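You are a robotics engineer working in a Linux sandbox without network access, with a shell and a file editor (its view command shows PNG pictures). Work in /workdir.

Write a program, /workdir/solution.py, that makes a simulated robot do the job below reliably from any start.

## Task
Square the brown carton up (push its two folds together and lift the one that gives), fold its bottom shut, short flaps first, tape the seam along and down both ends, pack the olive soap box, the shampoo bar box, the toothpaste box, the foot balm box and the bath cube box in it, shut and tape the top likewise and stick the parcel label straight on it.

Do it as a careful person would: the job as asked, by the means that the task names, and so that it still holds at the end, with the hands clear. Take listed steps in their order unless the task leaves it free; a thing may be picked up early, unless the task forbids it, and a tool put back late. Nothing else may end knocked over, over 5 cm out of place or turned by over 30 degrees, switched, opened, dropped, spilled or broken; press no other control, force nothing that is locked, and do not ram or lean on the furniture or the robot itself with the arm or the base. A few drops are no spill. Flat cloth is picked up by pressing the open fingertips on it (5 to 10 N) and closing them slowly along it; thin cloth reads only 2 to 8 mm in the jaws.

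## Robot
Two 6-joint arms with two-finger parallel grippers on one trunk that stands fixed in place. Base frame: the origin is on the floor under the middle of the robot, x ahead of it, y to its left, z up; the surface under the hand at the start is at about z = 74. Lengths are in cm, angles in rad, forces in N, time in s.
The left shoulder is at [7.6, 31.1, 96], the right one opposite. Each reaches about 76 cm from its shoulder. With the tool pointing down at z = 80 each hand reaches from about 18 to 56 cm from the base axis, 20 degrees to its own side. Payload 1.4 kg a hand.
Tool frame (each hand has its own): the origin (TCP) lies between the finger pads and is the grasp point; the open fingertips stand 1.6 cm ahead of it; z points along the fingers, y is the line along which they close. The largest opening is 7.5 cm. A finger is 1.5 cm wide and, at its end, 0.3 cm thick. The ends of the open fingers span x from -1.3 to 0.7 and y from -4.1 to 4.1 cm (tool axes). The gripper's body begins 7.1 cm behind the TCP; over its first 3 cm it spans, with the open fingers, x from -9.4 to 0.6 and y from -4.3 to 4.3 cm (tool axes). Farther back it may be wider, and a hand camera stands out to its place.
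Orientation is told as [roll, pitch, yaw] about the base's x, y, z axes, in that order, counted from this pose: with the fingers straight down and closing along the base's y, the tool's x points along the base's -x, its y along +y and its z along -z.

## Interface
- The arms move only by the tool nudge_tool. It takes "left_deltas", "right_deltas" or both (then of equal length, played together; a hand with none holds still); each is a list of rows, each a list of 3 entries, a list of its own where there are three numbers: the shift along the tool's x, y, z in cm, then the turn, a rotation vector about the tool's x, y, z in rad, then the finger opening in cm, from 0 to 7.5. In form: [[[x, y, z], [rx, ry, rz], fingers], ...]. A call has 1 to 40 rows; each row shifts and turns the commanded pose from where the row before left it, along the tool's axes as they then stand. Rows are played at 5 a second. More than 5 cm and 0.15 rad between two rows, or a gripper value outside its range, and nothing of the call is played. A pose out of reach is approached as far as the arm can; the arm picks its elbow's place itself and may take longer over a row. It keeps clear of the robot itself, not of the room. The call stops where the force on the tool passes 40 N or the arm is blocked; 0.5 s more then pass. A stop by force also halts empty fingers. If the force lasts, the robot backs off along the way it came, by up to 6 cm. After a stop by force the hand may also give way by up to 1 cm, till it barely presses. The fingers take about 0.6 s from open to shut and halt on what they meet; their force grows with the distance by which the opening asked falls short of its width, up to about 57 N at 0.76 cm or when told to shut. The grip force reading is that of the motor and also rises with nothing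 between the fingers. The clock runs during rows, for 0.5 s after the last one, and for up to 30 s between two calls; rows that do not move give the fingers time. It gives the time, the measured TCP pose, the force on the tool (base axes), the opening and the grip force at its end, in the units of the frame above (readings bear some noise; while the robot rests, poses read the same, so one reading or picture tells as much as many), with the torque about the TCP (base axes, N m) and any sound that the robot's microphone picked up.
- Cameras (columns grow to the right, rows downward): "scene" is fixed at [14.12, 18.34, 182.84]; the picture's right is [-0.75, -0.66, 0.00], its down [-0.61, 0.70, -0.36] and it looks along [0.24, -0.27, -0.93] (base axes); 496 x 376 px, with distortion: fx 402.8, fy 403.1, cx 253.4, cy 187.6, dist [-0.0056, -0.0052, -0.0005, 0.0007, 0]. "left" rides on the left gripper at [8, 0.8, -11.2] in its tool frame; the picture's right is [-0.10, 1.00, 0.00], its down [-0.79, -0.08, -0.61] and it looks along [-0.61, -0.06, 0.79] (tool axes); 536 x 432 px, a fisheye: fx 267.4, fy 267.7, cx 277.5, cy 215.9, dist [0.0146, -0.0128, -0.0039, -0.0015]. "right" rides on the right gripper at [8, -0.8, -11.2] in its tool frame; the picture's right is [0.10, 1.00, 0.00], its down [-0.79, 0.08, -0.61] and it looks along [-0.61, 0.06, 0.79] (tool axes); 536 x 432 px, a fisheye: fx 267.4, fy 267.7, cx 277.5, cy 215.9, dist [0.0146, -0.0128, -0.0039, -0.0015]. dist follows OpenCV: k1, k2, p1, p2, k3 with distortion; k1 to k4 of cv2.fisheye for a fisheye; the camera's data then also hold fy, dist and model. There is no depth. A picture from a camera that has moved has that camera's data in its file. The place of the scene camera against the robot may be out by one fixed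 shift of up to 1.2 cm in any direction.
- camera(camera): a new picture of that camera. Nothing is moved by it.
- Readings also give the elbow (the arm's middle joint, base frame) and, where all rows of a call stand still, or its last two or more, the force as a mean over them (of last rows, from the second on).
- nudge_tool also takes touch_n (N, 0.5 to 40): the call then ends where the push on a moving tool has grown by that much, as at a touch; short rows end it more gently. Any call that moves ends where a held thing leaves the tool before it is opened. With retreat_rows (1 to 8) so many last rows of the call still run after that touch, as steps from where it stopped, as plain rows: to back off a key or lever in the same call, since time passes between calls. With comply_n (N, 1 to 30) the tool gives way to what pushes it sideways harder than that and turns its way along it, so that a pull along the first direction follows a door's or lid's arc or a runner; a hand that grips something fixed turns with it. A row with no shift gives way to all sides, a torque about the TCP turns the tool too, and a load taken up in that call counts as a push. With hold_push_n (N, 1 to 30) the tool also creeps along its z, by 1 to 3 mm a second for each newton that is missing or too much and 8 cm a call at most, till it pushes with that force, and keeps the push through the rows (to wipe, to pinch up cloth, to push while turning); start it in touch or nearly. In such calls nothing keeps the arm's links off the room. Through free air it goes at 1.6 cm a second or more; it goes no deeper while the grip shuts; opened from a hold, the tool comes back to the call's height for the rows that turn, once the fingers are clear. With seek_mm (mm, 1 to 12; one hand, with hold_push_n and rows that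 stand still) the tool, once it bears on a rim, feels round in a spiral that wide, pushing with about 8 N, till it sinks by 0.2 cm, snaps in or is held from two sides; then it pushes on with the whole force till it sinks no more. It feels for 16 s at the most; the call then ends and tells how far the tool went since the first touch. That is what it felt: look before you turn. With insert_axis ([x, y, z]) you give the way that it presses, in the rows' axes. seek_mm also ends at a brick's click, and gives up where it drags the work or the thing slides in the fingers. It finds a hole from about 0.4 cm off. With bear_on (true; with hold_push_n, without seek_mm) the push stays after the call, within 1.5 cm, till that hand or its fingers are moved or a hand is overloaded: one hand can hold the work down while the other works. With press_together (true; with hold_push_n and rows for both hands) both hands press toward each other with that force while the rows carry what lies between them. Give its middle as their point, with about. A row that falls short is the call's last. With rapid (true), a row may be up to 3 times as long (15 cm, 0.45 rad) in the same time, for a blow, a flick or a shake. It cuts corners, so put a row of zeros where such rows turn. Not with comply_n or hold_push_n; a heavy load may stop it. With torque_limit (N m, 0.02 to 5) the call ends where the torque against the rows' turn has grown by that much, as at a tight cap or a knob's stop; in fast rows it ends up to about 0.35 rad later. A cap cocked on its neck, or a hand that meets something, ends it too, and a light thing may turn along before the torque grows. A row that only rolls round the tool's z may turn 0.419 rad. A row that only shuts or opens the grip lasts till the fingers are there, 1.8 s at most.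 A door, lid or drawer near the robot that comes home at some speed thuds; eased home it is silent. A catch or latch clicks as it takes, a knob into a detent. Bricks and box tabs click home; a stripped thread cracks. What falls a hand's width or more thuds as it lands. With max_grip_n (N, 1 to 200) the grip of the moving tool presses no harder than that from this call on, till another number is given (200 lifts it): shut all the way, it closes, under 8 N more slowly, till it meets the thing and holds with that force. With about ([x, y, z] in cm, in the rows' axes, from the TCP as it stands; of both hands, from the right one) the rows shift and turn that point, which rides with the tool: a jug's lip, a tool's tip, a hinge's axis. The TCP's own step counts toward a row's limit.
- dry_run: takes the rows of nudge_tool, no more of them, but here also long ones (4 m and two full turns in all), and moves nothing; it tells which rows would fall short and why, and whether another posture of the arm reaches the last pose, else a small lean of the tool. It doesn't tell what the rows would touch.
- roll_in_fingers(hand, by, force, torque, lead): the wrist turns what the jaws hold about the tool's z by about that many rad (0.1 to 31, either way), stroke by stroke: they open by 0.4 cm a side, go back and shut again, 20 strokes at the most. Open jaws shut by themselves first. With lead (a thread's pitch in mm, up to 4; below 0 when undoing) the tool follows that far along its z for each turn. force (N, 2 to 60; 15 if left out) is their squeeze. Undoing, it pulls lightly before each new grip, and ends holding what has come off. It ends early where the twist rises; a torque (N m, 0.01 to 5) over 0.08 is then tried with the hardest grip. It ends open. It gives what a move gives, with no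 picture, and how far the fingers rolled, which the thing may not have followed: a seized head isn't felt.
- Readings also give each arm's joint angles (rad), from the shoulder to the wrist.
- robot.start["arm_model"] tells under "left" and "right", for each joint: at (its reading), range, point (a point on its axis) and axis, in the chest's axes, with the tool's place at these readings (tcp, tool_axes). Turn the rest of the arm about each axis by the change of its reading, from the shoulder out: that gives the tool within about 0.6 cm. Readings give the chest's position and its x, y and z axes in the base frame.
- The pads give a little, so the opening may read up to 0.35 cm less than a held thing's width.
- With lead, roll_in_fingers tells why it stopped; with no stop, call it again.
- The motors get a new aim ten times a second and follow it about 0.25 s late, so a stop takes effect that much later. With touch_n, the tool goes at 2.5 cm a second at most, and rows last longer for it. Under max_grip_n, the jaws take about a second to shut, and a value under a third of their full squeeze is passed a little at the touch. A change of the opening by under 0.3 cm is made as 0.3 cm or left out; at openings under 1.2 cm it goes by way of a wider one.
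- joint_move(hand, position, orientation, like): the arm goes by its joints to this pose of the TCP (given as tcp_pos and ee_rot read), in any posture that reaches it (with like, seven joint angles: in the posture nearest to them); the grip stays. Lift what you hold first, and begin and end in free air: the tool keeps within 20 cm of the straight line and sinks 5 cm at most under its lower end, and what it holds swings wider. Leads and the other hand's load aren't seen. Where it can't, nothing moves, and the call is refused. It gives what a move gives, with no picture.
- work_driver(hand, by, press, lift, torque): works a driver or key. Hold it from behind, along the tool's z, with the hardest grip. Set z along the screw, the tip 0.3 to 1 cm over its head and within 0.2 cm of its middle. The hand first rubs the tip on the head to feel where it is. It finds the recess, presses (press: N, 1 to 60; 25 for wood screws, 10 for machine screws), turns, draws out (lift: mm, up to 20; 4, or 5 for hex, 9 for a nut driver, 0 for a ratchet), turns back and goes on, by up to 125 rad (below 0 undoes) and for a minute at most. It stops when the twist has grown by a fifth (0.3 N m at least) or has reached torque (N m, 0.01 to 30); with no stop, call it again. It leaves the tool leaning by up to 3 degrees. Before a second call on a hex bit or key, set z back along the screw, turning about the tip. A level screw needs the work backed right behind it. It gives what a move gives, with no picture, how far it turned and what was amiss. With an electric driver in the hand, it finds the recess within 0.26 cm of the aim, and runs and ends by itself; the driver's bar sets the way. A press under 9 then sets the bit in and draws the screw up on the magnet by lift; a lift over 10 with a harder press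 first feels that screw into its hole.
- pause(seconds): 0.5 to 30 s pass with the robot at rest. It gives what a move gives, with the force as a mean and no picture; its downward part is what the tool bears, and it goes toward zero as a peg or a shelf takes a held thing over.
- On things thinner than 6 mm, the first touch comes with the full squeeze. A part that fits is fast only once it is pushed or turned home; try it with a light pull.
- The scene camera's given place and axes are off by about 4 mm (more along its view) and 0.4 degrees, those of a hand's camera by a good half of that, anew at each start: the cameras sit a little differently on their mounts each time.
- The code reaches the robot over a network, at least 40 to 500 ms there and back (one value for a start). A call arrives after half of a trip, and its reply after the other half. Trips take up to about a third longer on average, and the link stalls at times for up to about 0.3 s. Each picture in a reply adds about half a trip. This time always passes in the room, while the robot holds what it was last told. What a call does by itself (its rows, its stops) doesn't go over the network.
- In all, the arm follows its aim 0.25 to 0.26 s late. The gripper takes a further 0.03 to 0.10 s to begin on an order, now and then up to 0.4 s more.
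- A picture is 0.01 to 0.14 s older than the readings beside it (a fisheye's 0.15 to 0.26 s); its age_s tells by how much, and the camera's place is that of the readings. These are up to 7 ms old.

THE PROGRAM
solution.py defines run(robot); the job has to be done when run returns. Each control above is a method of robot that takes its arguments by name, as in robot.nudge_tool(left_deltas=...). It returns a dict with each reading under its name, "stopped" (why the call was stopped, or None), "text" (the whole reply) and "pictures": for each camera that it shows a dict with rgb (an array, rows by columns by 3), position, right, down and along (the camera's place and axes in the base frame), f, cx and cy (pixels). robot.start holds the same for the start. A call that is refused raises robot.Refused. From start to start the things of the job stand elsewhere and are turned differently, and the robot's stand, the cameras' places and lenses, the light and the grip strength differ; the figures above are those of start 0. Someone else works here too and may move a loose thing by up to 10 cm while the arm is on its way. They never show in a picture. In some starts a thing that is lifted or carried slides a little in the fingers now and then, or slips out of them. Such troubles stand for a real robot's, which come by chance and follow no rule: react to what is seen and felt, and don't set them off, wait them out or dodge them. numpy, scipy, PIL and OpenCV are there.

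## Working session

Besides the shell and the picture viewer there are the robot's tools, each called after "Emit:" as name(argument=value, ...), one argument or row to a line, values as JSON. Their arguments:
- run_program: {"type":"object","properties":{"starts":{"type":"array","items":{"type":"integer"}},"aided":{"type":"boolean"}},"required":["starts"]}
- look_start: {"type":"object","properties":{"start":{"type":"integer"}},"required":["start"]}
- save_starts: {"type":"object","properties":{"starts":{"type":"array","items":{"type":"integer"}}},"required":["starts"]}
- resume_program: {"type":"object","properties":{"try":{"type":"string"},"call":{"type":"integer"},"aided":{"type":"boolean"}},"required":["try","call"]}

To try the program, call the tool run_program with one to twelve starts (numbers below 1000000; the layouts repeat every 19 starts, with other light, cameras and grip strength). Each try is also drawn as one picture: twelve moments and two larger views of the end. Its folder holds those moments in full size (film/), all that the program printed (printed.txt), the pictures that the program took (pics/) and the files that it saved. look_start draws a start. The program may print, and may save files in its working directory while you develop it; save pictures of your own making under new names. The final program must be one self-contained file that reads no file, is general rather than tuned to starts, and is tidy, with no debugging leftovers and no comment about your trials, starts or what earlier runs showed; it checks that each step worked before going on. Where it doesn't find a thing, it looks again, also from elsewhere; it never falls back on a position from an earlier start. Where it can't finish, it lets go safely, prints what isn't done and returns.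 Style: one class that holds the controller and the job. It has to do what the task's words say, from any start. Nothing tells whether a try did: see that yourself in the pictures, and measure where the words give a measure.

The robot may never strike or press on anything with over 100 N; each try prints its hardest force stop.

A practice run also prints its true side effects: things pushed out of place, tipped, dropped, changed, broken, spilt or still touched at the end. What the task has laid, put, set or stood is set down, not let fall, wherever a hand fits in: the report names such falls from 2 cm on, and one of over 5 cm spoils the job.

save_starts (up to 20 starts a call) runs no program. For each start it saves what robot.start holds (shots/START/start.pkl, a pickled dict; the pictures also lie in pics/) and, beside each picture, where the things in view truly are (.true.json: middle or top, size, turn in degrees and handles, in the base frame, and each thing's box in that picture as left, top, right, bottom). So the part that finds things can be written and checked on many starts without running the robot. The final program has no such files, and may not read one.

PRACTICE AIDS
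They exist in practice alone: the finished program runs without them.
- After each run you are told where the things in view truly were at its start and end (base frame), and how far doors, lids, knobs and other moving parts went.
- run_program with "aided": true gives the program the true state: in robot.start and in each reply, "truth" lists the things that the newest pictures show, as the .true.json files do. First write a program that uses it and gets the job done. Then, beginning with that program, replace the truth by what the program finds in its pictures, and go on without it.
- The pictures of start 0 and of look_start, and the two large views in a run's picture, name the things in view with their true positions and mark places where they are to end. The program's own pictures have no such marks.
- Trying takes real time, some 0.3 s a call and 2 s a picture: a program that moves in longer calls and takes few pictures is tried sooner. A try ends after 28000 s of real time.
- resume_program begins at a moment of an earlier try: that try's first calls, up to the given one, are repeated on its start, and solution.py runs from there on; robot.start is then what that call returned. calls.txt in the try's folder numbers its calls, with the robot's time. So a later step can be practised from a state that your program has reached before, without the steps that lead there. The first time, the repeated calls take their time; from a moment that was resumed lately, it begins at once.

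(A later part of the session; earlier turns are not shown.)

View /workdir/runs/075_start191/film.png

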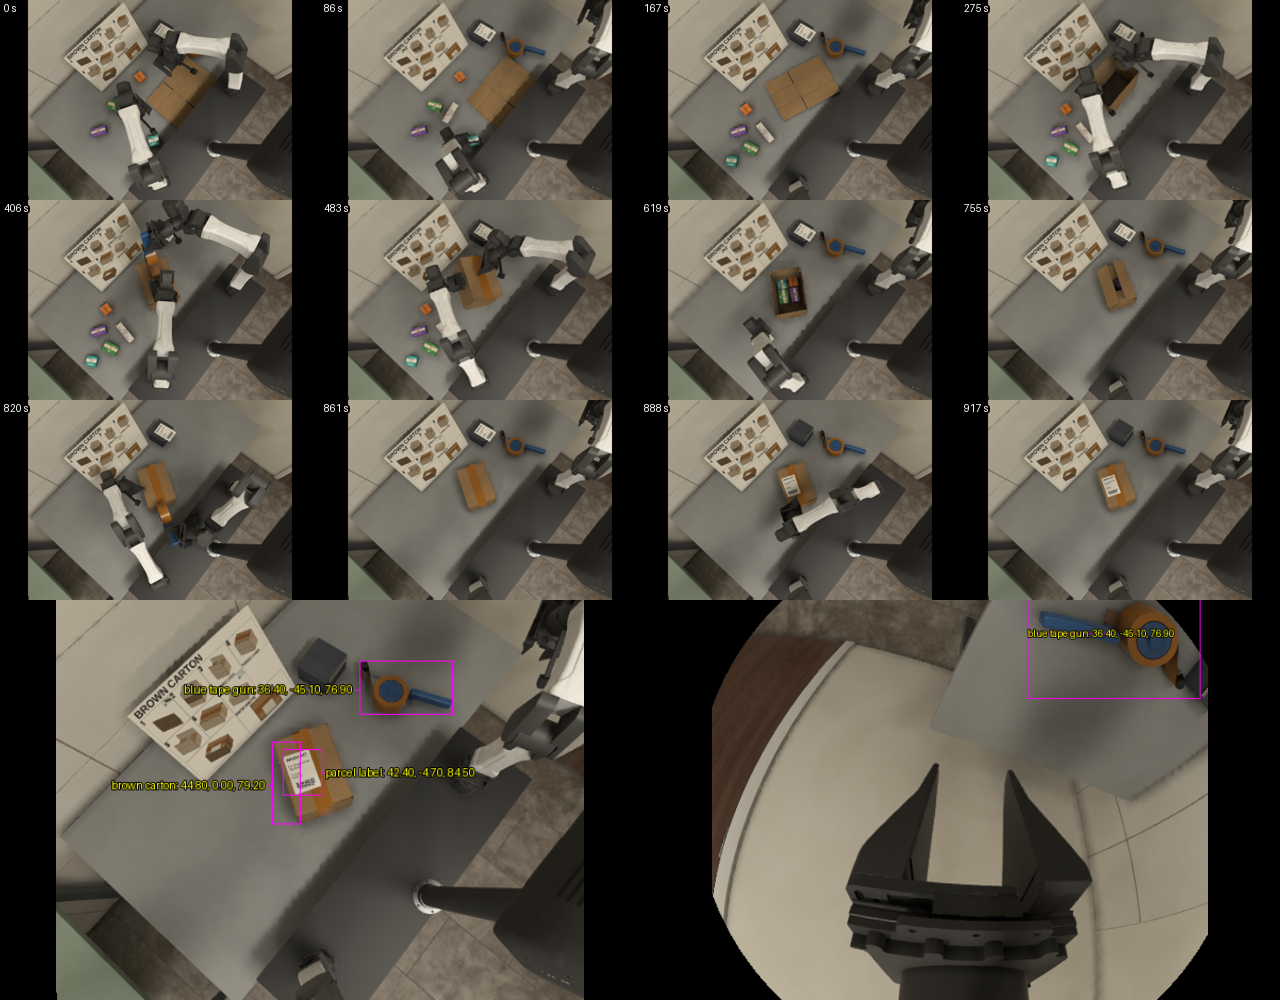

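```bash
cd /workdir; sed -n '/== survey/,$p' runs/075_start191/log.txt | grep -v "find.*s\]" | cut -c1-220 | head -230
```

```text
== survey call 33 t=75
   cpu 21
   choose move the shampoo bar box [(-0.57, 'left', ((1, 10, -1.29, 0), ((40.0, 49.0, 75.5), 0), 180))]
   find[35h] shampoo 0.00/0.94/59 (21 18 143) err (-0.8 0.4 -0.4)
   !! near left 0.2 robot in pick<put_aside<fetch
   !! near left 0.2 robot in fingers<pick<put_aside
  T37 picked shampoo bar box wall=2  ([27.8, -8.3, 74.2], -92.0, 0) 
       l: e=(0.2 0.1 -0.0) f=(-0.3 -0.4 -0.8) g=5.5 
   laid[42] shampoo (40 49 119) err (-1.5 1.1 -0.8)
   choose move the toothpaste box [(-0.89, 'left', ((0, -20, 0, 0), ((37.0, 25.0, 75.5), 0), 180))]
   find[44h] toothpa 0.00/0.71/89 (42 15 101) err (-0.5 0.6 0.1)
  T46 picked toothpaste box wall=2  ([27.8, -8.3, 74.2], -92.0, 0) 
       l: e=(0.1 0.1 0.0) f=(-0.1 -0.1 -0.1) g=3.55 
   laid[51] toothpa (37 25 171) err (-0.7 0.7 -0.2)
   choose move the olive soap box [(-1.01, 'left', ((2, -20, 0, 0), ((37.0, 37.0, 75.5), 0), 0))]
   find[53h] olive s 0.00/0.94/92 (52 18 21) err (-0.5 0.9 0.2)
  T55 picked olive soap box wall=2   ('in', [23.3, -8.2, 82.3], -92.0)
       l: e=(0.0 0.0 0.2) f=(0.3 -0.1 -0.8) g=5.4 
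   laid[60] olive s (37 37 13) err (-1.1 0.9 -0.3)
   choose move the foot balm box [(-0.78, 'left', ((0, -40, 0, 0), ((55.0, 22.0, 75.5), 0), 180))]
   find[62h] foot ba 0.00/0.99/80 (53 -6 170) err (0.3 0.7 0.6)
  T64 picked foot balm box wall=2   ('in', [23.3, -8.2, 82.3], -92.0)
       l: e=(0.0 -0.1 0.3) f=(0.1 -0.0 -0.8) g=4.9 
   laid[69] foot ba (55 22 171) err (-0.2 0.6 0.7)
   pair slide the flat carton -0.17 {'left': (12, 180, 10, 0), 'right': (12, 180, 0, 0)} ['(0.55 1.03)', '(0.62 1.15)']
  T74 pressed wall=2   ('in', [23.3, -8.2, 82.4], -92.0)
       l: e=(-0.4 0.8 0.1) f=(0.7 -1.0 -8.9) g=2.1 r: e=(-0.0 0.1 0.1) f=(0.1 -0.5 -8.8) g=1.95 
  T75 slid wall=2   ('in', [37.6, -1.1, 82.3], -112.0)
       l: e=(-0.7 0.4 -0.2) f=(2.9 -0.3 -7.1) g=2.1 r: e=(-1.3 -0.4 0.2) f=(3.2 0.6 -8.4) g=1.98 
   pair slide the flat carton -0.17 {'left': (12, 180, 10, 0), 'right': (12, 180, 0, 0)} ['(0.55 1.03)', '(0.77 1.15)']
  T81 pressed wall=2   ('in', [37.7, -1.1, 82.4], -111.0)
       l: e=(-0.6 0.7 -0.0) f=(0.9 -0.7 -7.9) g=2.1 r: e=(-0.3 -0.0 0.2) f=(0.3 -0.2 -8.4) g=1.95 
  T82 slid wall=2   ('in', [39.4, -0.6, 82.3], -112.0)
       l: e=(-0.9 0.1 -0.1) f=(3.0 0.8 -7.2) g=2.1 r: e=(-1.1 -0.5 0.2) f=(2.9 1.0 -8.4) g=1.98 
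== room call 85 t=185
   cpu 28
  T93 pop wall=15   ('in', [39.5, -0.6, 82.3], -112.0)
   span (39.1 36.8)
  T96 up wall=97   ('in', [39.4, -0.7, 82.5], -112.0)
   SEE[100] (41.1 -7.8 80.1) yaw -112 sh 43 fl (0 2 1 -2) agree 0.97/0.97 sup 0.93 | err (0.0 0.0) yaw -0.1 sh 0.0 true flaps (0 2 1 -2) | exp (0.1 0.4) 1 1
   choose stand the carton up [(-1.75, 'left', ((7, -60, 30, 1), 34.11909790020722, (41.0, -4.0))), (-3.54, 'right', ((7, 30, 50, -1), 17.05954895010361, (38.0, -7.0)))]
  T105 gripped wall=40 bbf=-6 ftf=3  ('in', [43.9, -2.4, 88.5], -112.0)
       l: e=(-0.0 0.1 -0.0) f=(-0.2 -0.4 -0.8) g=0.28 
  T106 turned wall=54 bbf=-2 ftf=1  ('in', [40.6, -0.6, 93.3], -78.0)
       l: e=(0.0 0.3 -0.4) f=(-0.5 -0.6 0.8) g=0.28 
  T107 down wall=54 bbf=-2 ftf=1  ('in', [41.0, -1.0, 91.7], -79.0)
       l: e=(0.3 -0.2 0.7) f=(0.5 0.2 -1.3) g=0.28 
   SEE[111] (40.3 -6.1 87.1) yaw -80 sh 55 fl (1 -0 2 1) agree 0.88/0.88 sup 0.73 | err (-0.0 -0.3) yaw -0.6 sh -0.0 true flaps (1 -0 2 1) | exp (0.7 2.1) 2 -12
   pair take the carton by its flaps -0.96 {'left': (1, -20, 0, 0), 'right': (-1, 30, 0, 0)} ['(0.22 4.88)', '(0.37 5.91)']
  T114 gripped wall=53 bbf=-1 rbf=1 ([32.7, -3.1, 87.1], -78.0, 90) 
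       l: e=(-0.0 0.0 -0.2) f=(-0.0 0.1 0.8) g=0.25 r: e=(-0.1 -0.0 -0.3) f=(-0.2 0.1 0.9) g=0.28 
  T115 led wall=131 bbf=-1 lbf=1 rbf=3 ([33.6, -8.4, 87.3], -102.0, 91) 
       l: e=(-0.9 0.7 -0.3) f=(0.6 -1.0 0.4) g=0.25 r: e=(0.4 -0.6 -0.2) f=(-1.4 1.3 1.3) g=0.28 
  T117 led wall=90 bbf=-1 lbf=1 ([32.8, -4.3, 87.2], -89.0, 90) 
       l: e=(0.0 0.3 -0.3) f=(-0.1 -0.6 0.8) g=0.25 r: e=(-0.2 -0.0 -0.1) f=(-0.0 0.1 0.1) g=0.28 
   SEE[121] (40.7 -4.2 87.1) yaw -89 sh 90 fl (-1 -3 5 2) agree 0.93/0.93 sup 0.72 | err (-0.3 0.0) yaw -0.4 sh 0.0 true flaps (-1 -3 5 2) | exp (0.3 0.2) -1 0
== open call 121 t=280
   cpu 34
   pair fold the short flaps -0.23 {'left': (180, 40, 0), 'right': (180, 40, 0)} ['(0.50 1.97)', '(0.20 1.97)']
  T123 pushed wall=89 lbf=160 rbf=160 ([32.8, -4.4, 87.1], -89.0, 90) 
       l: e=(-0.4 1.1 -0.3) f=(0.0 2.8 -1.7) g=0.0 r: e=(-0.4 -1.0 -0.4) f=(-0.3 -2.7 -0.8) g=0.0 
   SEE[127] (40.9 -4.4 87.1) yaw -90 sh 90 fl (100 -1 89 0) agree 0.95/0.95 sup 0.63 | err (-0.1 -0.1) yaw -0.6 sh 0.0 true flaps (100 -1 89 0) | exp (-0.2 0.2) 0 0
   pair take the carton by its flaps -3.14 {'left': (1, -50, 0, 7), 'right': (1, 0, 15, -3.5)} ['(0.21 5.78)', '(0.09 4.96)']
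  T130 gripped wall=88 bbf=-2 fbf=-11 ftf=-1 lbf=97 rbf=97 ([33.4, -4.4, 87.1], -89.0, 88) 
       l: e=(0.2 -0.0 0.1) f=(-0.7 0.4 0.1) g=0.28 r: e=(-0.6 -0.0 -0.2) f=(1.0 -0.3 0.5) g=0.28 
  T131 led wall=89 bbf=-2 fbf=-12 ftf=2 lbf=97 rbf=97 ([36.1, -14.0, 87.1], -31.0, 89) 
       l: e=(0.3 0.1 0.2) f=(-0.1 -0.1 -0.1) g=0.28 r: e=(-0.2 0.0 -0.2) f=(-0.5 0.3 0.8) g=0.25 
   SEE[135] (40.0 -7.4 87.1) yaw -30 sh 88 fl (107 3 77 -1) agree 0.93/0.93 sup 0.79 | err (-0.1 -0.0) yaw -0.7 sh 0.0 true flaps (107 3 77 -1) | exp (0.5 0.4) -1 2
   pair fold the long flaps -1.3 {'left': (0, (0, 60, 30)), 'right': (0, (80, 70, 0))} ['(0.31 2.11)', '(0.30 2.11)']
      slip ['(0.95)', '(0.06)']
      lead ['(8.9)', '(6.7)']
  T137 pushed wall=88 bbf=9 fbf=10 lbf=97 rbf=97 ([35.7, -14.5, 87.1], -31.0, 90) 
       l: e=(0.1 0.2 -0.4) f=(-3.2 -4.3 -0.9) g=0.0 r: e=(-0.2 -0.1 -0.3) f=(2.8 5.3 -1.5) g=0.0 
  T138 pushed wall=88 bbf=28 fbf=30 lbf=97 rbf=97 ([35.7, -14.5, 87.1], -31.0, 90) 
       l: e=(0.3 0.4 -1.1) f=(-3.8 -7.7 -3.3) g=0.0 r: e=(-0.2 -0.2 -0.5) f=(3.3 6.5 -3.9) g=0.0 
  T139 pushed wall=88 bbf=53 fbf=67 ftf=4 lbf=97 rbf=97 ([35.5, -14.9, 87.1], -31.0, 90) 
       l: e=(1.0 0.9 -0.8) f=(-2.8 -6.5 -7.2) g=0.0 r: e=(-0.3 -0.6 -1.1) f=(1.5 3.6 -5.6) g=0.0 
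  T140 pushed wall=88 bbf=90 fbf=90 ftf=4 lbf=97 rbf=97 ([35.5, -14.8, 87.1], -31.0, 90) 
       l: e=(0.9 1.3 -0.8) f=(-1.2 -2.0 -15.8) g=0.0 r: e=(-0.4 -1.2 -0.5) f=(0.3 2.4 -17.0) g=0.0 
   SEE[144] (39.9 -7.8 87.1) yaw -31 sh 87 fl (97 53 88 52) agree 0.96/0.96 sup 0.91 | err (0.0 0.0) yaw 0.3 sh 0.0 true flaps (97 53 88 52) | exp (0.1 0.4) 1 1
== fold1 call 144 t=361
   cpu 41
   find[147h] gun 0.00/0.96/253 (36 -45 22) err (0.2 -0.3 -0.1)
  T150 gun wall=0 fbf=52 ftf=2 rbf=97  ('in', [39.7, -7.6, 91.6], -31.0)
       r: e=(-0.1 -0.1 0.2) f=(2.1 0.5 -1.1) g=2.17 
   choose hold the flaps down [(-0.0, 'left', (30,))]
  T154 hold wall=88 bbf=90 fbf=90 ftf=1 lbf=97 rbf=97  ('in', [39.8, -7.5, 91.6], -31.0)
       l: e=(-0.4 0.5 -0.0) f=(1.1 -0.8 -17.4) g=5.72 
  R155 (-8.0 4.0 -5.0) -> (-8.2 -0.1 3.6) f (0.1 -0.7 0.9)   
       TRUE roller (-8.6 -0.4 3.2) 87 -177.0
  R158 (-8.0 1.2 -5.0 0.0 3.0 -5.5) -> (-8.1 -5.3 1.3) f (-0.1 -0.5 -3.0) [35.6, -14.5, 87.1] -31.0 
  R159 (-16.5 -5.7 -5.0) -> (-16.5 -0.3 -5.7) f (-0.0 0.3 0.1) [35.6, -14.5, 87.1] -31.0 
  R160 (-13.0 -5.7 -5.0 4.5) -> (-12.8 0.0 -5.8) f (4.4 -0.8 0.3) [35.6, -14.5, 87.1] -31.0 
       TRUE roller (-13.7 -0.2 -6.2) 87 180.0
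  R163 (-12.8 -2.0 -5.0 7.0 -1.0) -> (-12.4 0.1 -1.8) f (6.8 -0.6 0.5) [35.6, -14.5, 87.2] -31.0  heard: rip
  R164 (-12.8 -0.8 -5.0 6.5 -1.0) -> (-12.5 -0.0 -0.4) f (6.4 0.2 -0.3) [35.6, -14.5, 87.2] -31.0 
  R165 (-12.8 -0.7 -5.0 0.8) -> (-13.1 -0.1 -0.5) f (1.1 -0.2 -0.5) [35.6, -14.5, 87.1] -31.0 
  R166 (-10.8 2.0 -5.0 0.0 -0.5) -> (-10.9 0.2 2.0) f (-0.1 -1.1 0.8) [35.6, -14.5, 87.1] -31.0 
  R167 (-10.9 1.3 -5.0 0.5 9.0) -> (-10.8 0.0 1.3) f (0.5 -0.3 -8.8) [35.6, -14.5, 87.1] -31.0  heard: rip
  R168 (-3.3 1.3 -5.0 1.5 12.0) -> (-3.3 -0.1 1.2) f (1.4 -0.5 -11.6) [35.6, -14.5, 87.1] -31.0  heard: rip
       TRUE roller (-3.6 0.1 1.1) 87 177.0
  T173 steady wall=88 bbf=90 fbf=90 lbf=97 rbf=97 ([35.5, -14.6, 87.1], -31.0, 90) 
       l: e=(0.3 0.8 -0.5) f=(-0.1 -2.7 -15.9) g=0.0 
  R174 (7.8 1.3 42.0 1.0 9.0) -> (8.5 0.4 1.2) f (-0.1 0.5 -9.8) [35.5, -14.6, 87.1] -31.0  heard: rip, rip, rip
       TRUE roller (8.1 0.7 1.3) 87 -34.0
  R177 (9.3 1.3 50.0 1.0 7.5) -> (9.7 0.4 1.1) f (0.9 -0.5 -7.3)   
  R178 (10.9 1.1 50.0 1.0 7.0) -> (10.9 0.3 1.1) f (1.8 -1.4 -6.6)    heard: rip
  R179 (11.7 1.1 50.0 1.0 7.0) -> (14.0 0.2 -1.6) f (-0.2 -0.6 -3.4)   
  R180 (14.0 -1.5 50.0) -> (14.1 0.3 -1.6) f (0.5 -1.2 0.5)   
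  R181 (12.5 -1.5 50.0 -3.0 0.8) -> (12.7 -0.1 -1.5) f (-4.1 1.4 -1.8)    heard: rip
  R182 (12.7 -6.5 50.0 -5.0 1.0) -> (12.1 -0.4 -6.3) f (-5.5 1.1 -1.9)    heard: rip
       TRUE roller (12.1 0.3 -6.4) 86 -34.0
  R185 (14.2 -5.9 40.0) -> (14.5 0.3 -6.0) f (0.6 -1.3 0.5) [36.3, -15.1, 87.1] -29.0 
  R186 (15.7 -5.0 30.0) -> (15.9 0.3 -5.1) f (0.9 -1.8 1.2) [36.3, -15.1, 87.1] -29.0 
  R187 (17.7 -4.4 30.0) -> (18.0 0.5 -4.3) f (0.5 -1.6 0.9) [36.3, -15.1, 87.1] -29.0 
  R188 (19.7 -3.8 30.0) -> (19.9 0.4 -3.7) f (0.6 -1.8 0.9) [36.3, -15.1, 87.1] -29.0 
  R189 (21.7 -3.2 30.0) -> (22.0 0.4 -3.1) f (0.4 -1.6 0.7) [36.3, -15.1, 87.1] -29.0  heard: snap
   laid[197] gun (36 -45 22) err (-0.1 -0.1 -0.1)
   SEE[199] (40.4 -8.1 87.1) yaw -29 sh 87 fl (90 90 90 90) agree 0.97/0.97 sup 0.79 | err (-0.2 0.1) yaw 0.3 sh 0.0 true flaps (90 90 90 90) | exp (-0.5 0.3) -2 0
   INSPECT {'top': 200, 'left': 202}
== tape1 call 203 t=466
   cpu 44
   choose stop the carton's foot [(-0.42, 'right', (60, 50, 0))]
   pair tip the carton -0.17 {'left': (180, 50, 15), 'right': (60, 50, 0)} ['(0.25 5.96)', '(0.49 4.81)']
  T205 slid wall=88 bbf=90 fbf=90 ftf=1 lbf=97 rbf=97  ('in', [42.1, -4.6, 91.6], -29.0)
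       r: e=(-0.2 -0.0 -0.1) f=(-0.3 0.2 -0.5) g=0.0 
  T206 tilted wall=88 bbf=90 fbf=90 ftf=1 lbf=97 rbf=97  ('in', [39.1, -9.9, 93.4], -32.0)
       l: e=(0.2 0.2 -0.3) f=(-0.2 0.1 0.4) g=0.0 r: e=(-0.2 -0.1 -0.1) f=(-0.2 0.4 -0.6) g=0.0 
  T209 over wall=88 bbf=90 fbf=90 lbf=97 rbf=97  ('in', [32.6, -20.6, 89.9], -32.0)
       l: e=(0.1 0.2 0.1) f=(0.0 -0.5 -0.7) g=0.0 r: e=(0.0 -0.0 -0.2) f=(-0.9 -0.9 0.8) g=0.0 
  T210 down wall=88 bbf=90 fbf=90 lbf=97 rbf=97  ('in', [32.2, -21.7, 82.3], -30.0)
       l: e=(0.1 0.2 0.2) f=(-0.0 -0.5 -0.8) g=0.0 r: e=(-0.1 0.2 -0.0) f=(-0.9 -1.6 1.2) g=0.0 
   SEE[213] (34.6 -18.1 82.3) yaw -30 sh 90 fl (-3 5 -2 -2) agree 0.97/0.97 sup 0.94 | err (0.0 0.0) yaw 0.4 sh 0.0 true flaps (-3 5 -2 -2) | exp (-2.6 -5.3) 1 -0
   choose stand the carton up [(-0.25, 'left', ((0, 30, 10, -1), -11.363742775339674, (40.0, 0.0)))]
  T218 gripped wall=88 bbf=90 btf=-6 fbf=90 ftf=1 lbf=97  ('in', [32.2, -22.0, 82.4], -29.0)
       l: e=(0.1 0.1 -0.1) f=(0.1 -0.7 0.2) g=0.28 
  T219 turned wall=88 bbf=90 btf=-2 fbf=90 ftf=1 lbf=97  ('in', [40.2, 0.4, 77.2], -41.0)
       l: e=(-0.1 0.2 -0.2) f=(0.8 -0.0 0.2) g=0.28 
  T220 down wall=88 bbf=90 btf=-1 fbf=90 ftf=1 lbf=97  ('in', [39.8, -0.3, 75.0], -41.0)
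       l: e=(-0.2 -0.1 0.3) f=(1.2 -0.9 -1.5) g=0.28 
   SEE[224] (40.1 -0.4 79.3) yaw -41 sh 90 fl (1 3 1 -1) agree 0.96/0.96 sup 0.77 | err (0.2 -0.1) yaw -0.0 sh 0.1 true flaps (1 3 1 -1) | exp (-0.1 0.4) 0 -0
== turn call 224 t=525
   cpu 48
   choose pack the shampoo bar box [(-1.34, 'left', ((1, -50, 0, 0), 0, 0))]
      clear ['0.9 l0 (-1 5 -6)', '0.8 l0 (-1 5 -6)', '0.6 l0 (-1 5 -6)', '0.6 l0 (-1 5 -6)', '1.0 l0 (-1 5 -6)', '4.1 s0 (0 -4 1)'] tcp (-8.2 2.8 4.1)
   find[226h] shampoo 0.00/0.93/84 (40 49 119) err (-1.2 1.4 -1.2)
  T228 picked shampoo bar box wall=88 ftf=1 lbf=97 ([45.2, 5.9, 79.2], -41.0, 90) 
       l: e=(-0.1 -0.0 -0.1) f=(0.3 0.1 -0.5) g=5.55 
  T231 set shampoo bar box wall=88 bbf=90 fbf=90 ftf=1 rbf=95 ([45.5, 5.7, 79.2], -42.0, 90) 
       l: e=(0.2 -0.0 0.4) f=(1.2 -0.4 -1.1) g=5.55 
  T234 packed wall=88 bbf=90 ftf=1 rbf=94 ([45.5, 5.7, 79.2], -42.0, 90) 
        shampoo  (-8.4 3.6 2.5) yaw 5 tilt 4 [74.8, 78.1]
   choose pack the foot balm box [(-1.40, 'left', ((0, -40, 1.0, 0), -4, 0))]
      clear ['0.8 l1 (-1 -5 -6)', '0.8 l1 (-1 -5 -6)', '0.9 l1 (-1 -5 -6)', '1.2 l1 (-1 -5 -6)', '1.9 l1 (-1 -5 -6)', '5.2 s0 (0 3 1)'] tcp (-7.4 -2.4 4.4)
   find[236h] foot ba 0.00/0.97/80 (55 23 171) err (-0.3 1.2 1.2)
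  T238 picked foot balm box wall=88 bbf=90 fbf=90 ftf=1 lbf=95 rbf=94 ([45.5, 5.7, 79.2], -42.0, 90) 
       l: e=(-0.0 0.1 0.2) f=(0.7 -0.1 -1.2) g=4.92 
  T241 set foot balm box wall=88 bbf=90 fbf=90 ftf=1 rbf=94 ([45.5, 5.7, 79.2], -42.0, 90) 
       l: e=(0.2 0.0 0.4) f=(0.5 -1.3 -1.6) g=4.92 
  T244 packed wall=88 bbf=90 ftf=1 rbf=93 ([45.5, 5.7, 79.2], -42.0, 90) 
        shampoo  (-8.5 3.7 2.4) yaw 5 tilt 3 [74.8, 78.1]
        foot bal (-8.8 -3.2 2.7) yaw -1 tilt 3 [74.8, 78.7]
   choose pack the olive soap box [(-1.67, 'left', ((2, -20, -2.49, 0), 0, 0))]
      clear ['0.4 s1 (9 0 -12)', '0.4 s1 (9 0 -12)', '0.4 s1 (9 0 -12)', '0.6 s1 (9 0 -12)', '1.5 l0 (-1 4 -4)', '4.6 l0 (0 3 1)'] tcp (-3.2 2.9 4.0)
   find[246h] olive s 0.00/0.95/101 (37 37 13) err (-0.8 1.1 -0.1)
  T248 picked olive soap box wall=88 bbf=90 fbf=90 ftf=1 lbf=94 rbf=93 ([45.5, 5.7, 79.2], -42.0, 90) 
       l: e=(0.0 -0.1 0.0) f=(0.1 0.2 -0.3) g=5.4 
  T251 set olive soap box wall=88 bbf=90 fbf=90 ftf=1 lbf=94 rbf=93 ([45.5, 5.7, 79.2], -42.0, 90) 
       l: e=(0.0 0.0 0.3) f=(0.3 0.3 -0.6) g=5.4 
  T254 packed wall=88 ftf=1 rbf=92 ([45.5, 5.7, 79.2], -42.0, 90) 
        olive so (-1.0 3.8 2.3) yaw 0 tilt 5 [74.4, 78.1]
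        shampoo  (-8.4 3.7 2.3) yaw 5 tilt 2 [74.8, 77.9]
        foot bal (-8.8 -3.2 2.6) yaw -1 tilt 2 [74.8, 78.5]
   choose pack the bath cube box [(-1.67, 'left', ((2, -20, -2.6, 0), 0, 0))]
      clear ['0.5 s1 (9 0 -12)', '0.5 s1 (9 0 -12)', '0.5 s1 (9 0 -12)', '0.8 s1 (9 0 -12)', '2.3 l1 (-1 -4 -4)', '5.3 l1 (0 -3 1)'] tcp (-3.3 -2.4 3.8)
   find[256h] bath cu 0.00/0.95/97 (49 35 58) err (-1.1 1.3 0.3)
  T258 picked bath cube box wall=88 bbf=90 fbf=90 ftf=1 lbf=94 rbf=92 ([45.5, 5.7, 79.2], -42.0, 90) 
       l: e=(0.1 -0.0 0.2) f=(0.1 0.1 -0.8) g=4.55 
  T261 set bath cube box wall=88 bbf=90 fbf=90 lbf=94 rbf=92 ([45.5, 5.7, 79.2], -42.0, 90) 
       l: e=(0.2 -0.0 0.5) f=(0.0 -1.1 -1.7) g=4.55 
  T264 packed wall=88 bbf=90 ftf=1 rbf=90 ([45.5, 5.7, 79.2], -42.0, 90) 
        olive so (-1.1 3.9 2.1) yaw 0 tilt 3 [74.4, 77.8]
        shampoo  (-8.4 3.7 2.2) yaw 5 tilt 0 [74.7, 77.8]
        foot bal (-8.8 -3.2 2.5) yaw -1 tilt 0 [74.7, 78.4]
        bath cub (-1.1 -2.9 2.2) yaw 1 tilt 3 [74.4, 78.0]
   choose pack the toothpaste box [(-1.42, 'left', ((0, -20, 0, 0), 0, 0))]
      clear ['0.7 s1 (9 0 -12)', '0.7 l0 (-1 4 -6)', '0.5 l0 (-1 4 -6)', '1.3 l0 (-1 4 -4)', '2.7 l0 (-0 3 -2)', '5.0 l0 (0 3 1)'] tcp (-3.5 3.0 3.5)
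   find[266h] toothpa 0.00/0.71/90 (37 25 171) err (-0.7 0.8 -0.1)
  T268 picked toothpaste box wall=88 bbf=90 fbf=90 ftf=1 lbf=93 rbf=90 ([45.5, 5.7, 79.2], -42.0, 90) 
       l: e=(0.0 -0.0 0.1) f=(-0.1 -0.0 -0.5) g=3.55 
  T271 set toothpaste box wall=88 bbf=90 fbf=90 ftf=1 rbf=90 ([45.5, 5.7, 79.2], -42.0, 90) 
       l: e=(0.1 -0.1 0.5) f=(0.7 0.1 -1.5) g=3.55 
  T274 packed wall=88 fbf=90 ftf=1 rbf=90 ([45.5, 5.7, 79.2], -42.0, 90) 
        olive so (-1.1 3.9 2.1) yaw 0 tilt 3 [74.4, 77.8]
        shampoo  (-8.4 3.7 2.2) yaw 5 tilt 0 [74.7, 77.7]
        toothpas (-4.2 3.4 5.3) yaw 1 tilt 3 [77.5, 81.1]
        foot bal (-8.8 -3.2 2.5) yaw -1 tilt 0 [74.7, 78.3]
        bath cub (-1.1 -2.9 2.2) yaw 1 tilt 3 [74.4, 78.0]
== pack call 274 t=629
   cpu 53
   pair take the carton by its flaps -1.15 {'left': (1, -40, 0, 3.5), 'right': (1, 0, 5, 3.5)} ['(0.26 6.17)', '(0.32 6.04)']
  T277 gripped wall=88 bbf=90 btf=-4 ([45.5, 5.8, 79.2], -41.0, 90) 
       l: e=(0.2 0.2 0.4) f=(0.5 -1.3 -1.5) g=0.25 r: e=(-0.2 -0.2 -0.1) f=(0.2 0.5 0.1) g=0.28 
   ** MOVED[278] olive soap box [43.4, 1.8, 76.1] 139.0 -> [45.4, -5.0, 76.1] 91.0 hand 16
   ** MOVED[278] shampoo bar box [48.8, -3.0, 76.2] 144.0 -> [45.4, -12.3, 76.2] 96.0 hand 19
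   ** MOVED[278] toothpaste box [45.6, -0.5, 79.3] 140.0 -> [45.1, -8.2, 79.3] 92.0 hand 14
   ** MOVED[278] foot balm box [44.6, -8.5, 76.5] -42.0 -> [38.6, -12.9, 76.5] -90.0 hand 16
   ** MOVED[278] bath cube box [39.1, -3.2, 76.2] 140.0 -> [38.7, -5.2, 76.2] 92.0 hand 15
  T278 led wall=88 bbf=90 btf=-6 ([49.8, -3.9, 79.3], -89.0, 90) 
       l: e=(0.3 0.1 0.2) f=(-0.2 0.1 -0.5) g=0.25 r: e=(0.4 -0.3 -0.1) f=(-1.0 0.3 1.0) g=0.28 
   SEE[282] (41.4 -4.4 79.3) yaw -89 sh 90 fl (1 -1 1 1) agree 0.85/0.85 sup 0.68 | err (-0.2 -0.4) yaw 0.4 sh 0.0 true flaps (1 -1 1 1) | exp (-0.4 0.4) -1 -0
   pair fold the short flaps -0.01 {'left': (180, 40, 0), 'right': (180, 40, 0)} ['(0.64 1.97)', '(0.46 2.07)']
  T284 pushed wall=88 fbf=90 lbf=93 ltf=157 rbf=90 rtf=112 ([49.8, -3.9, 79.2], -89.0, 90) 
       l: e=(-0.2 1.1 -0.2) f=(-0.1 2.6 -2.0) g=0.0 r: e=(0.0 -0.5 -0.1) f=(-0.1 -0.2 -4.5) g=0.0 
   SEE[288] (41.4 -4.3 79.3) yaw -89 sh 90 fl (68 -0 85 -1) agree 0.90/0.90 sup 0.79 | err (-0.2 -0.2) yaw 0.1 sh 0.0 true flaps (68 -0 85 -1) | exp (-0.1 -0.2) 0 -0
   pair take the carton by its flaps -1.93 {'left': (1, -40, 0, 7), 'right': (1, 10, 5, 0)} ['(0.37 6.25)', '(0.10 5.15)']
  T291 gripped wall=88 bbf=90 btf=-5 ftf=-1 lbf=93 ltf=95 rtf=67 ([49.9, -3.9, 79.2], -89.0, 90) 
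       l: e=(0.2 0.2 0.1) f=(0.1 -0.7 -0.6) g=0.28 r: e=(-0.2 0.0 0.0) f=(0.2 -0.2 -0.2) g=0.28 
   ** MOVED[292] olive soap box [45.6, -5.0, 76.1] 92.0 -> [43.4, -4.4, 76.1] 149.0 hand 17
   ** MOVED[292] shampoo bar box [45.6, -12.3, 76.2] 96.0 -> [49.6, -8.3, 76.2] 153.0 hand 20
   ** MOVED[292] toothpaste box [45.3, -8.2, 79.3] 92.0 -> [45.9, -6.3, 79.3] 150.0 hand 16
   ** MOVED[292] foot balm box [38.8, -12.9, 76.5] -89.0 -> [46.3, -14.3, 76.5] -32.0 hand 17
   ** MOVED[292] bath cube box [38.9, -5.2, 76.2] 92.0 -> [39.9, -10.1, 76.2] 149.0 hand 15
  T292 led wall=88 bbf=90 btf=-4 lbf=93 ltf=95 rtf=67 ([44.8, -0.1, 79.2], -32.0, 90) 
       l: e=(0.4 0.0 0.5) f=(0.3 -0.6 -1.3) g=0.25 r: e=(-0.0 0.1 -0.2) f=(-0.7 0.6 0.8) g=0.28 
   SEE[296] (40.6 -7.2 79.3) yaw -32 sh 90 fl (69 3 88 -1) agree 0.88/0.89 sup 0.89 | err (0.2 -0.1) yaw 0.4 sh 0.1 true flaps (69 3 88 -1) | exp (-0.1 0.2) 1 -0
   choose hold the short flap down [(-0.58, 'right', (0, -20, 0))]
  T298 pinned wall=88 bbf=90 btf=-1 fbf=90 rbf=90 rtf=112 ([44.8, -0.1, 79.2], -32.0, 90) 
       r: e=(-1.2 -0.3 -1.1) f=(-0.4 -0.3 -19.0) g=0.0 
   choose fold a long flap [(-1.91, 'left', (-3.5, (320, 50, 60)))]
```

```bash
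cd /workdir; cat > w/lg.sh <<'EOF'
#!/bin/bash
# lg.sh RUN_START FROM TO : log lines between two call numbers
f=/workdir/runs/${1%_*}_start${1#*_}/log.txt
awk -v a=$2 -v b=$3 '{ if (match($0,/(T|R|L |\[|call |TROUBLE [a-z0-9]+ )[0-9]+[] hs]/)) { s=substr($0,RSTART,RLENGTH); gsub(/TROUBLE [a-z0-9]+ /,"",s); gsub(/[^0-9]/,"",s); if ($0 !~ /choose|pair|clear|slip|lead|foot_top|tilt /) n=s+0 } if (n>=a && n<=b) print }' $f | grep -v "find.*s\]\|cpu\|MOVED\[" | cut -c1-${4:-200}
EOF
chmod +x w/lg.sh; w/lg.sh 075_191 298 400
```

```text
  T298 pinned wall=88 bbf=90 btf=-1 fbf=90 rbf=90 rtf=112 ([44.8, -0.1, 79.2], -32.0, 90) 
       r: e=(-1.2 -0.3 -1.1) f=(-0.4 -0.3 -19.0) g=0.0 
   choose fold a long flap [(-1.91, 'left', (-3.5, (320, 50, 60)))]
      slip ['(1.22)']
      lead ['(9.7)']
  T300 pushed wall=88 bbf=90 btf=-1 fbf=90 ftf=9 rbf=90 rtf=112 ([44.8, -0.1, 79.2], -32.0, 90) 
       l: e=(0.1 0.3 -0.2) f=(-2.4 -5.4 -1.1) g=0.0 
  T301 pushed wall=88 bbf=90 btf=-1 fbf=90 ftf=27 rbf=90 rtf=112 ([44.8, -0.1, 79.2], -32.0, 90) 
       l: e=(0.3 0.5 -0.9) f=(-3.8 -7.6 -3.2) g=0.0 
  T302 pushed wall=88 bbf=90 btf=-1 ftf=61 ltf=95 rbf=90 rtf=112 ([44.8, -0.1, 79.2], -32.0, 90) 
       l: e=(0.4 0.7 -1.0) f=(-2.6 -5.7 -6.2) g=0.0 
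  T303 pushed wall=88 bbf=90 btf=-1 ftf=90 ltf=95 rbf=90 rtf=112 ([44.8, -0.1, 79.2], -32.0, 90) 
       l: e=(0.3 1.3 -0.8) f=(0.0 -2.8 -15.0) g=0.0 
   choose fold a long flap [(-0.01, 'right', (-3.5, (60, 70, 0)))]
      slip ['(0.01)']
      lead ['(7.7)']
  T306 pushed wall=88 btf=11 fbf=90 ftf=90 ltf=95 rbf=90 rtf=90 ([44.8, -0.1, 79.2], -32.0, 90) 
       r: e=(-0.2 0.0 -0.1) f=(2.7 4.5 -1.3) g=0.0 
  T307 pushed wall=88 btf=30 fbf=90 ftf=90 ltf=95 rbf=90 rtf=90 ([44.8, -0.1, 79.2], -32.0, 90) 
       r: e=(-0.3 -0.2 -0.8) f=(4.0 6.9 -3.7) g=0.0 
  T308 pushed wall=88 btf=64 fbf=90 ftf=90 ltf=95 rbf=90 rtf=90 ([44.8, -0.1, 79.2], -32.0, 90) 
       r: e=(-0.3 -0.7 -1.1) f=(1.5 3.8 -5.7) g=0.0 
  T309 pushed wall=88 bbf=90 btf=90 fbf=90 ftf=90 ltf=95 rtf=90 ([44.8, -0.1, 79.2], -32.0, 90) 
       r: e=(-0.4 -1.3 -0.5) f=(0.6 2.8 -17.5) g=0.0 
   SEE[313] (40.6 -7.2 79.3) yaw -32 sh 90 fl (92 57 86 50) agree 0.92/0.92 sup 0.95 | err (0.2 -0.2) yaw 0.2 sh 0.1 true flaps (92 57 86 50) | exp (-0.0 0.0) 0 -0
== fold2 call 313 t=755
   find[316h] gun 0.00/0.93/228 (36 -45 22) err (0.3 -0.3 0.1)
  T319 gun wall=88 bbf=90 btf=51 rbf=90 rtf=89 ([44.8, -0.1, 79.2], -32.0, 90) 
       r: e=(-0.0 -0.1 0.1) f=(0.6 0.3 -0.3) g=2.17 
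   choose hold the flaps down [(-0.0, 'left', (30,))]
  T323 hold wall=88 btf=90 fbf=90 ftf=90 lbf=93 ltf=95 ([44.8, -0.1, 79.2], -32.0, 90) 
       l: e=(-0.8 0.5 -0.1) f=(1.7 -0.9 -17.9) g=5.75 
  R324 (-8.0 4.0 -5.0) -> (-8.2 -0.0 3.7) f (-0.0 -0.4 0.8) [44.8, -0.1, 79.2] -32.0 
       TRUE roller (-8.5 0.6 3.3) 89 156.0
  R327 (-8.0 1.2 -5.0 0.0 3.0 -5.5) -> (-8.1 -5.4 1.2) f (0.1 -0.1 -2.9) [44.8, -0.1, 79.2] -32.0 
  R328 (-16.5 -5.8 -5.0) -> (-16.4 0.1 -5.6) f (0.2 0.2 -0.4) [44.8, -0.1, 79.2] -32.0 
  R329 (-13.0 -5.8 -5.0 4.5) -> (-12.8 0.0 -6.0) f (4.4 -0.9 0.8) [44.8, -0.1, 79.2] -32.0  heard: rip
       TRUE roller (-13.5 0.8 -6.4) 90 151.0
  R332 (-12.8 -2.1 -5.0 7.0 -1.0) -> (-12.4 0.2 -2.2) f (6.7 -1.6 1.7) [44.8, -0.1, 79.2] -32.0  heard: snap, rip
  R333 (-12.8 -0.7 -5.0 6.5 -1.0) -> (-12.5 0.2 -0.7) f (6.3 -1.3 1.4) [44.8, -0.1, 79.2] -32.0  heard: rip
  R334 (-12.8 -0.8 -5.0 0.8) -> (-13.0 0.1 -0.6) f (0.9 -0.1 -0.3) [44.8, -0.1, 79.2] -32.0 
  R335 (-10.8 1.9 -5.0 0.0 -0.5) -> (-11.0 0.2 2.1) f (0.0 -0.2 0.2) [44.8, -0.1, 79.2] -32.0 
  R336 (-11.0 1.2 -5.0 0.5 9.0) -> (-10.7 -0.0 1.2) f (0.4 -0.4 -8.9) [44.8, -0.1, 79.2] -32.0  heard: rip
  R337 (-3.3 1.2 -5.0 1.5 12.0) -> (-3.2 0.2 1.0) f (1.3 -1.4 -10.8) [44.8, -0.1, 79.2] -32.0  heard: rip
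       TRUE roller (-3.6 1.1 1.0) 90 146.0
  T342 steady wall=88 bbf=90 btf=90 ftf=90 ltf=95 rtf=90 ([44.8, -0.1, 79.2], -32.0, 90) 
       l: e=(0.0 1.0 -0.6) f=(0.1 -2.9 -15.7) g=0.0 
  R343 (7.8 1.2 42.0 1.0 9.0) -> (8.8 0.6 1.1) f (-0.6 0.9 -10.0) [44.8, -0.1, 79.2] -32.0  heard: rip, rip, rip
       TRUE roller (8.0 1.8 1.4) 90 -31.0
  R346 (9.3 1.2 50.0 1.0 7.5) -> (10.1 0.7 1.1) f (0.1 0.1 -8.0) [44.8, -0.1, 79.2] -32.0 
  R347 (10.9 1.1 50.0 1.0 7.0) -> (11.5 0.6 1.1) f (0.1 0.3 -7.7) [44.8, -0.1, 79.2] -32.0  heard: rip
  R348 (11.7 1.1 50.0 1.0 7.0) -> (14.4 0.3 -1.4) f (-1.0 0.1 -4.2) [44.8, -0.1, 79.2] -32.0 
  R349 (14.4 -1.5 50.0) -> (14.5 0.1 -1.7) f (0.2 -0.5 0.6) [44.8, -0.1, 79.2] -32.0 
  R350 (12.9 -1.5 50.0 -3.0 0.8) -> (12.8 -0.2 -1.5) f (-3.6 0.9 -1.6) [44.8, -0.1, 79.2] -32.0  heard: rip
   !! near right -1.0 robot in roll<tape<tape_shut
  R351 (12.8 -6.5 50.0 -5.0 1.0) -> (12.8 -0.1 -6.7) f (-5.0 -0.0 -0.7) [44.8, -0.1, 79.2] -32.0  heard: rip, snap, rip
       TRUE roller (12.8 1.6 -7.0) 88 -31.0
   !! near right -0.8 robot in roll<tape<tape_shut
  R354 (14.3 -5.9 40.0) -> (14.5 0.1 -6.1) f (0.5 -1.1 0.5) [44.8, -0.1, 79.2] -32.0 
  R355 (15.8 -5.0 30.0) -> (16.2 0.3 -5.0) f (0.5 -1.2 0.8) [44.8, -0.1, 79.2] -32.0 
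  R356 (17.8 -4.4 30.0) -> (18.1 0.4 -4.2) f (0.2 -0.8 0.1) [44.8, -0.1, 79.2] -32.0 
  R357 (19.8 -3.8 30.0) -> (20.1 0.4 -3.7) f (0.6 -1.7 1.1) [44.8, -0.1, 79.2] -32.0 
  R358 (21.8 -3.2 30.0) -> (22.1 0.5 -3.1) f (0.5 -1.9 1.0) [44.8, -0.1, 79.2] -32.0  heard: snap
   laid[366] gun (36 -45 22) err (0.1 0.2 0.1)
   SEE[368] (40.7 -7.2 79.3) yaw -32 sh 90 fl (90 90 90 90) agree 0.94/0.94 sup 1.00 | err (0.2 -0.2) yaw 0.3 sh 0.1 true flaps (90 90 90 90) | exp (-0.0 0.0) -0 -0
   INSPECT {'top': 369, 'left': 371}
== tape2 call 372 t=861
== gun call 373 t=861
   choose lay the label [(-0.68, 'right', ((0, 34, -1), 1, -1))]
   find[376h] feeder 0.00/0.75/257 (59 -37 7) err (0.2 0.2 0.6)
   !! near right 0.3 feeder in fetch_label<stick_label<stages
   !! near right -0.2 feeder in fingers<fetch_label<stick_label
     L 379 pinched [('(-31.4 -15.3 -2.1)', 39, 0, [81.5, 83.6])] 0.05 (2.5 -0.3 -3.0) 
   !! near right 0.1 feeder in fetch_label<stick_label<stages
     L 381 peeled [('(-22.5 -22.0 6.4)', 39, 47, [87.0, 95.0])] 0.05 (-2.8 0.8 1.7) 
     L 383 over [('(-1.4 3.3 7.2)', 1, 48, [87.8, 95.8])] 0.05 (0.2 -0.1 0.1) 
     L 385 laid [('(-0.6 3.1 0.9)', 1, 0, [84.4, 86.6])] 0.05 (-0.5 -0.1 0.2) 
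     L 388 left [('(-0.1 3.0 -0.1)', 1, 0, [84.4, 84.6])] 1.55 (-1.8 0.8 1.4) 
   choose press the label on [(-0.25, 'right', (0, -10))]
     L 392 pressed [('(-0.1 3.0 -0.1)', 1, 0, [84.4, 84.5])] 4.05 (-0.5 -0.5 1.9) 
   INSPECT {'top': 394, 'left': 396}
== label call 397 t=916
```

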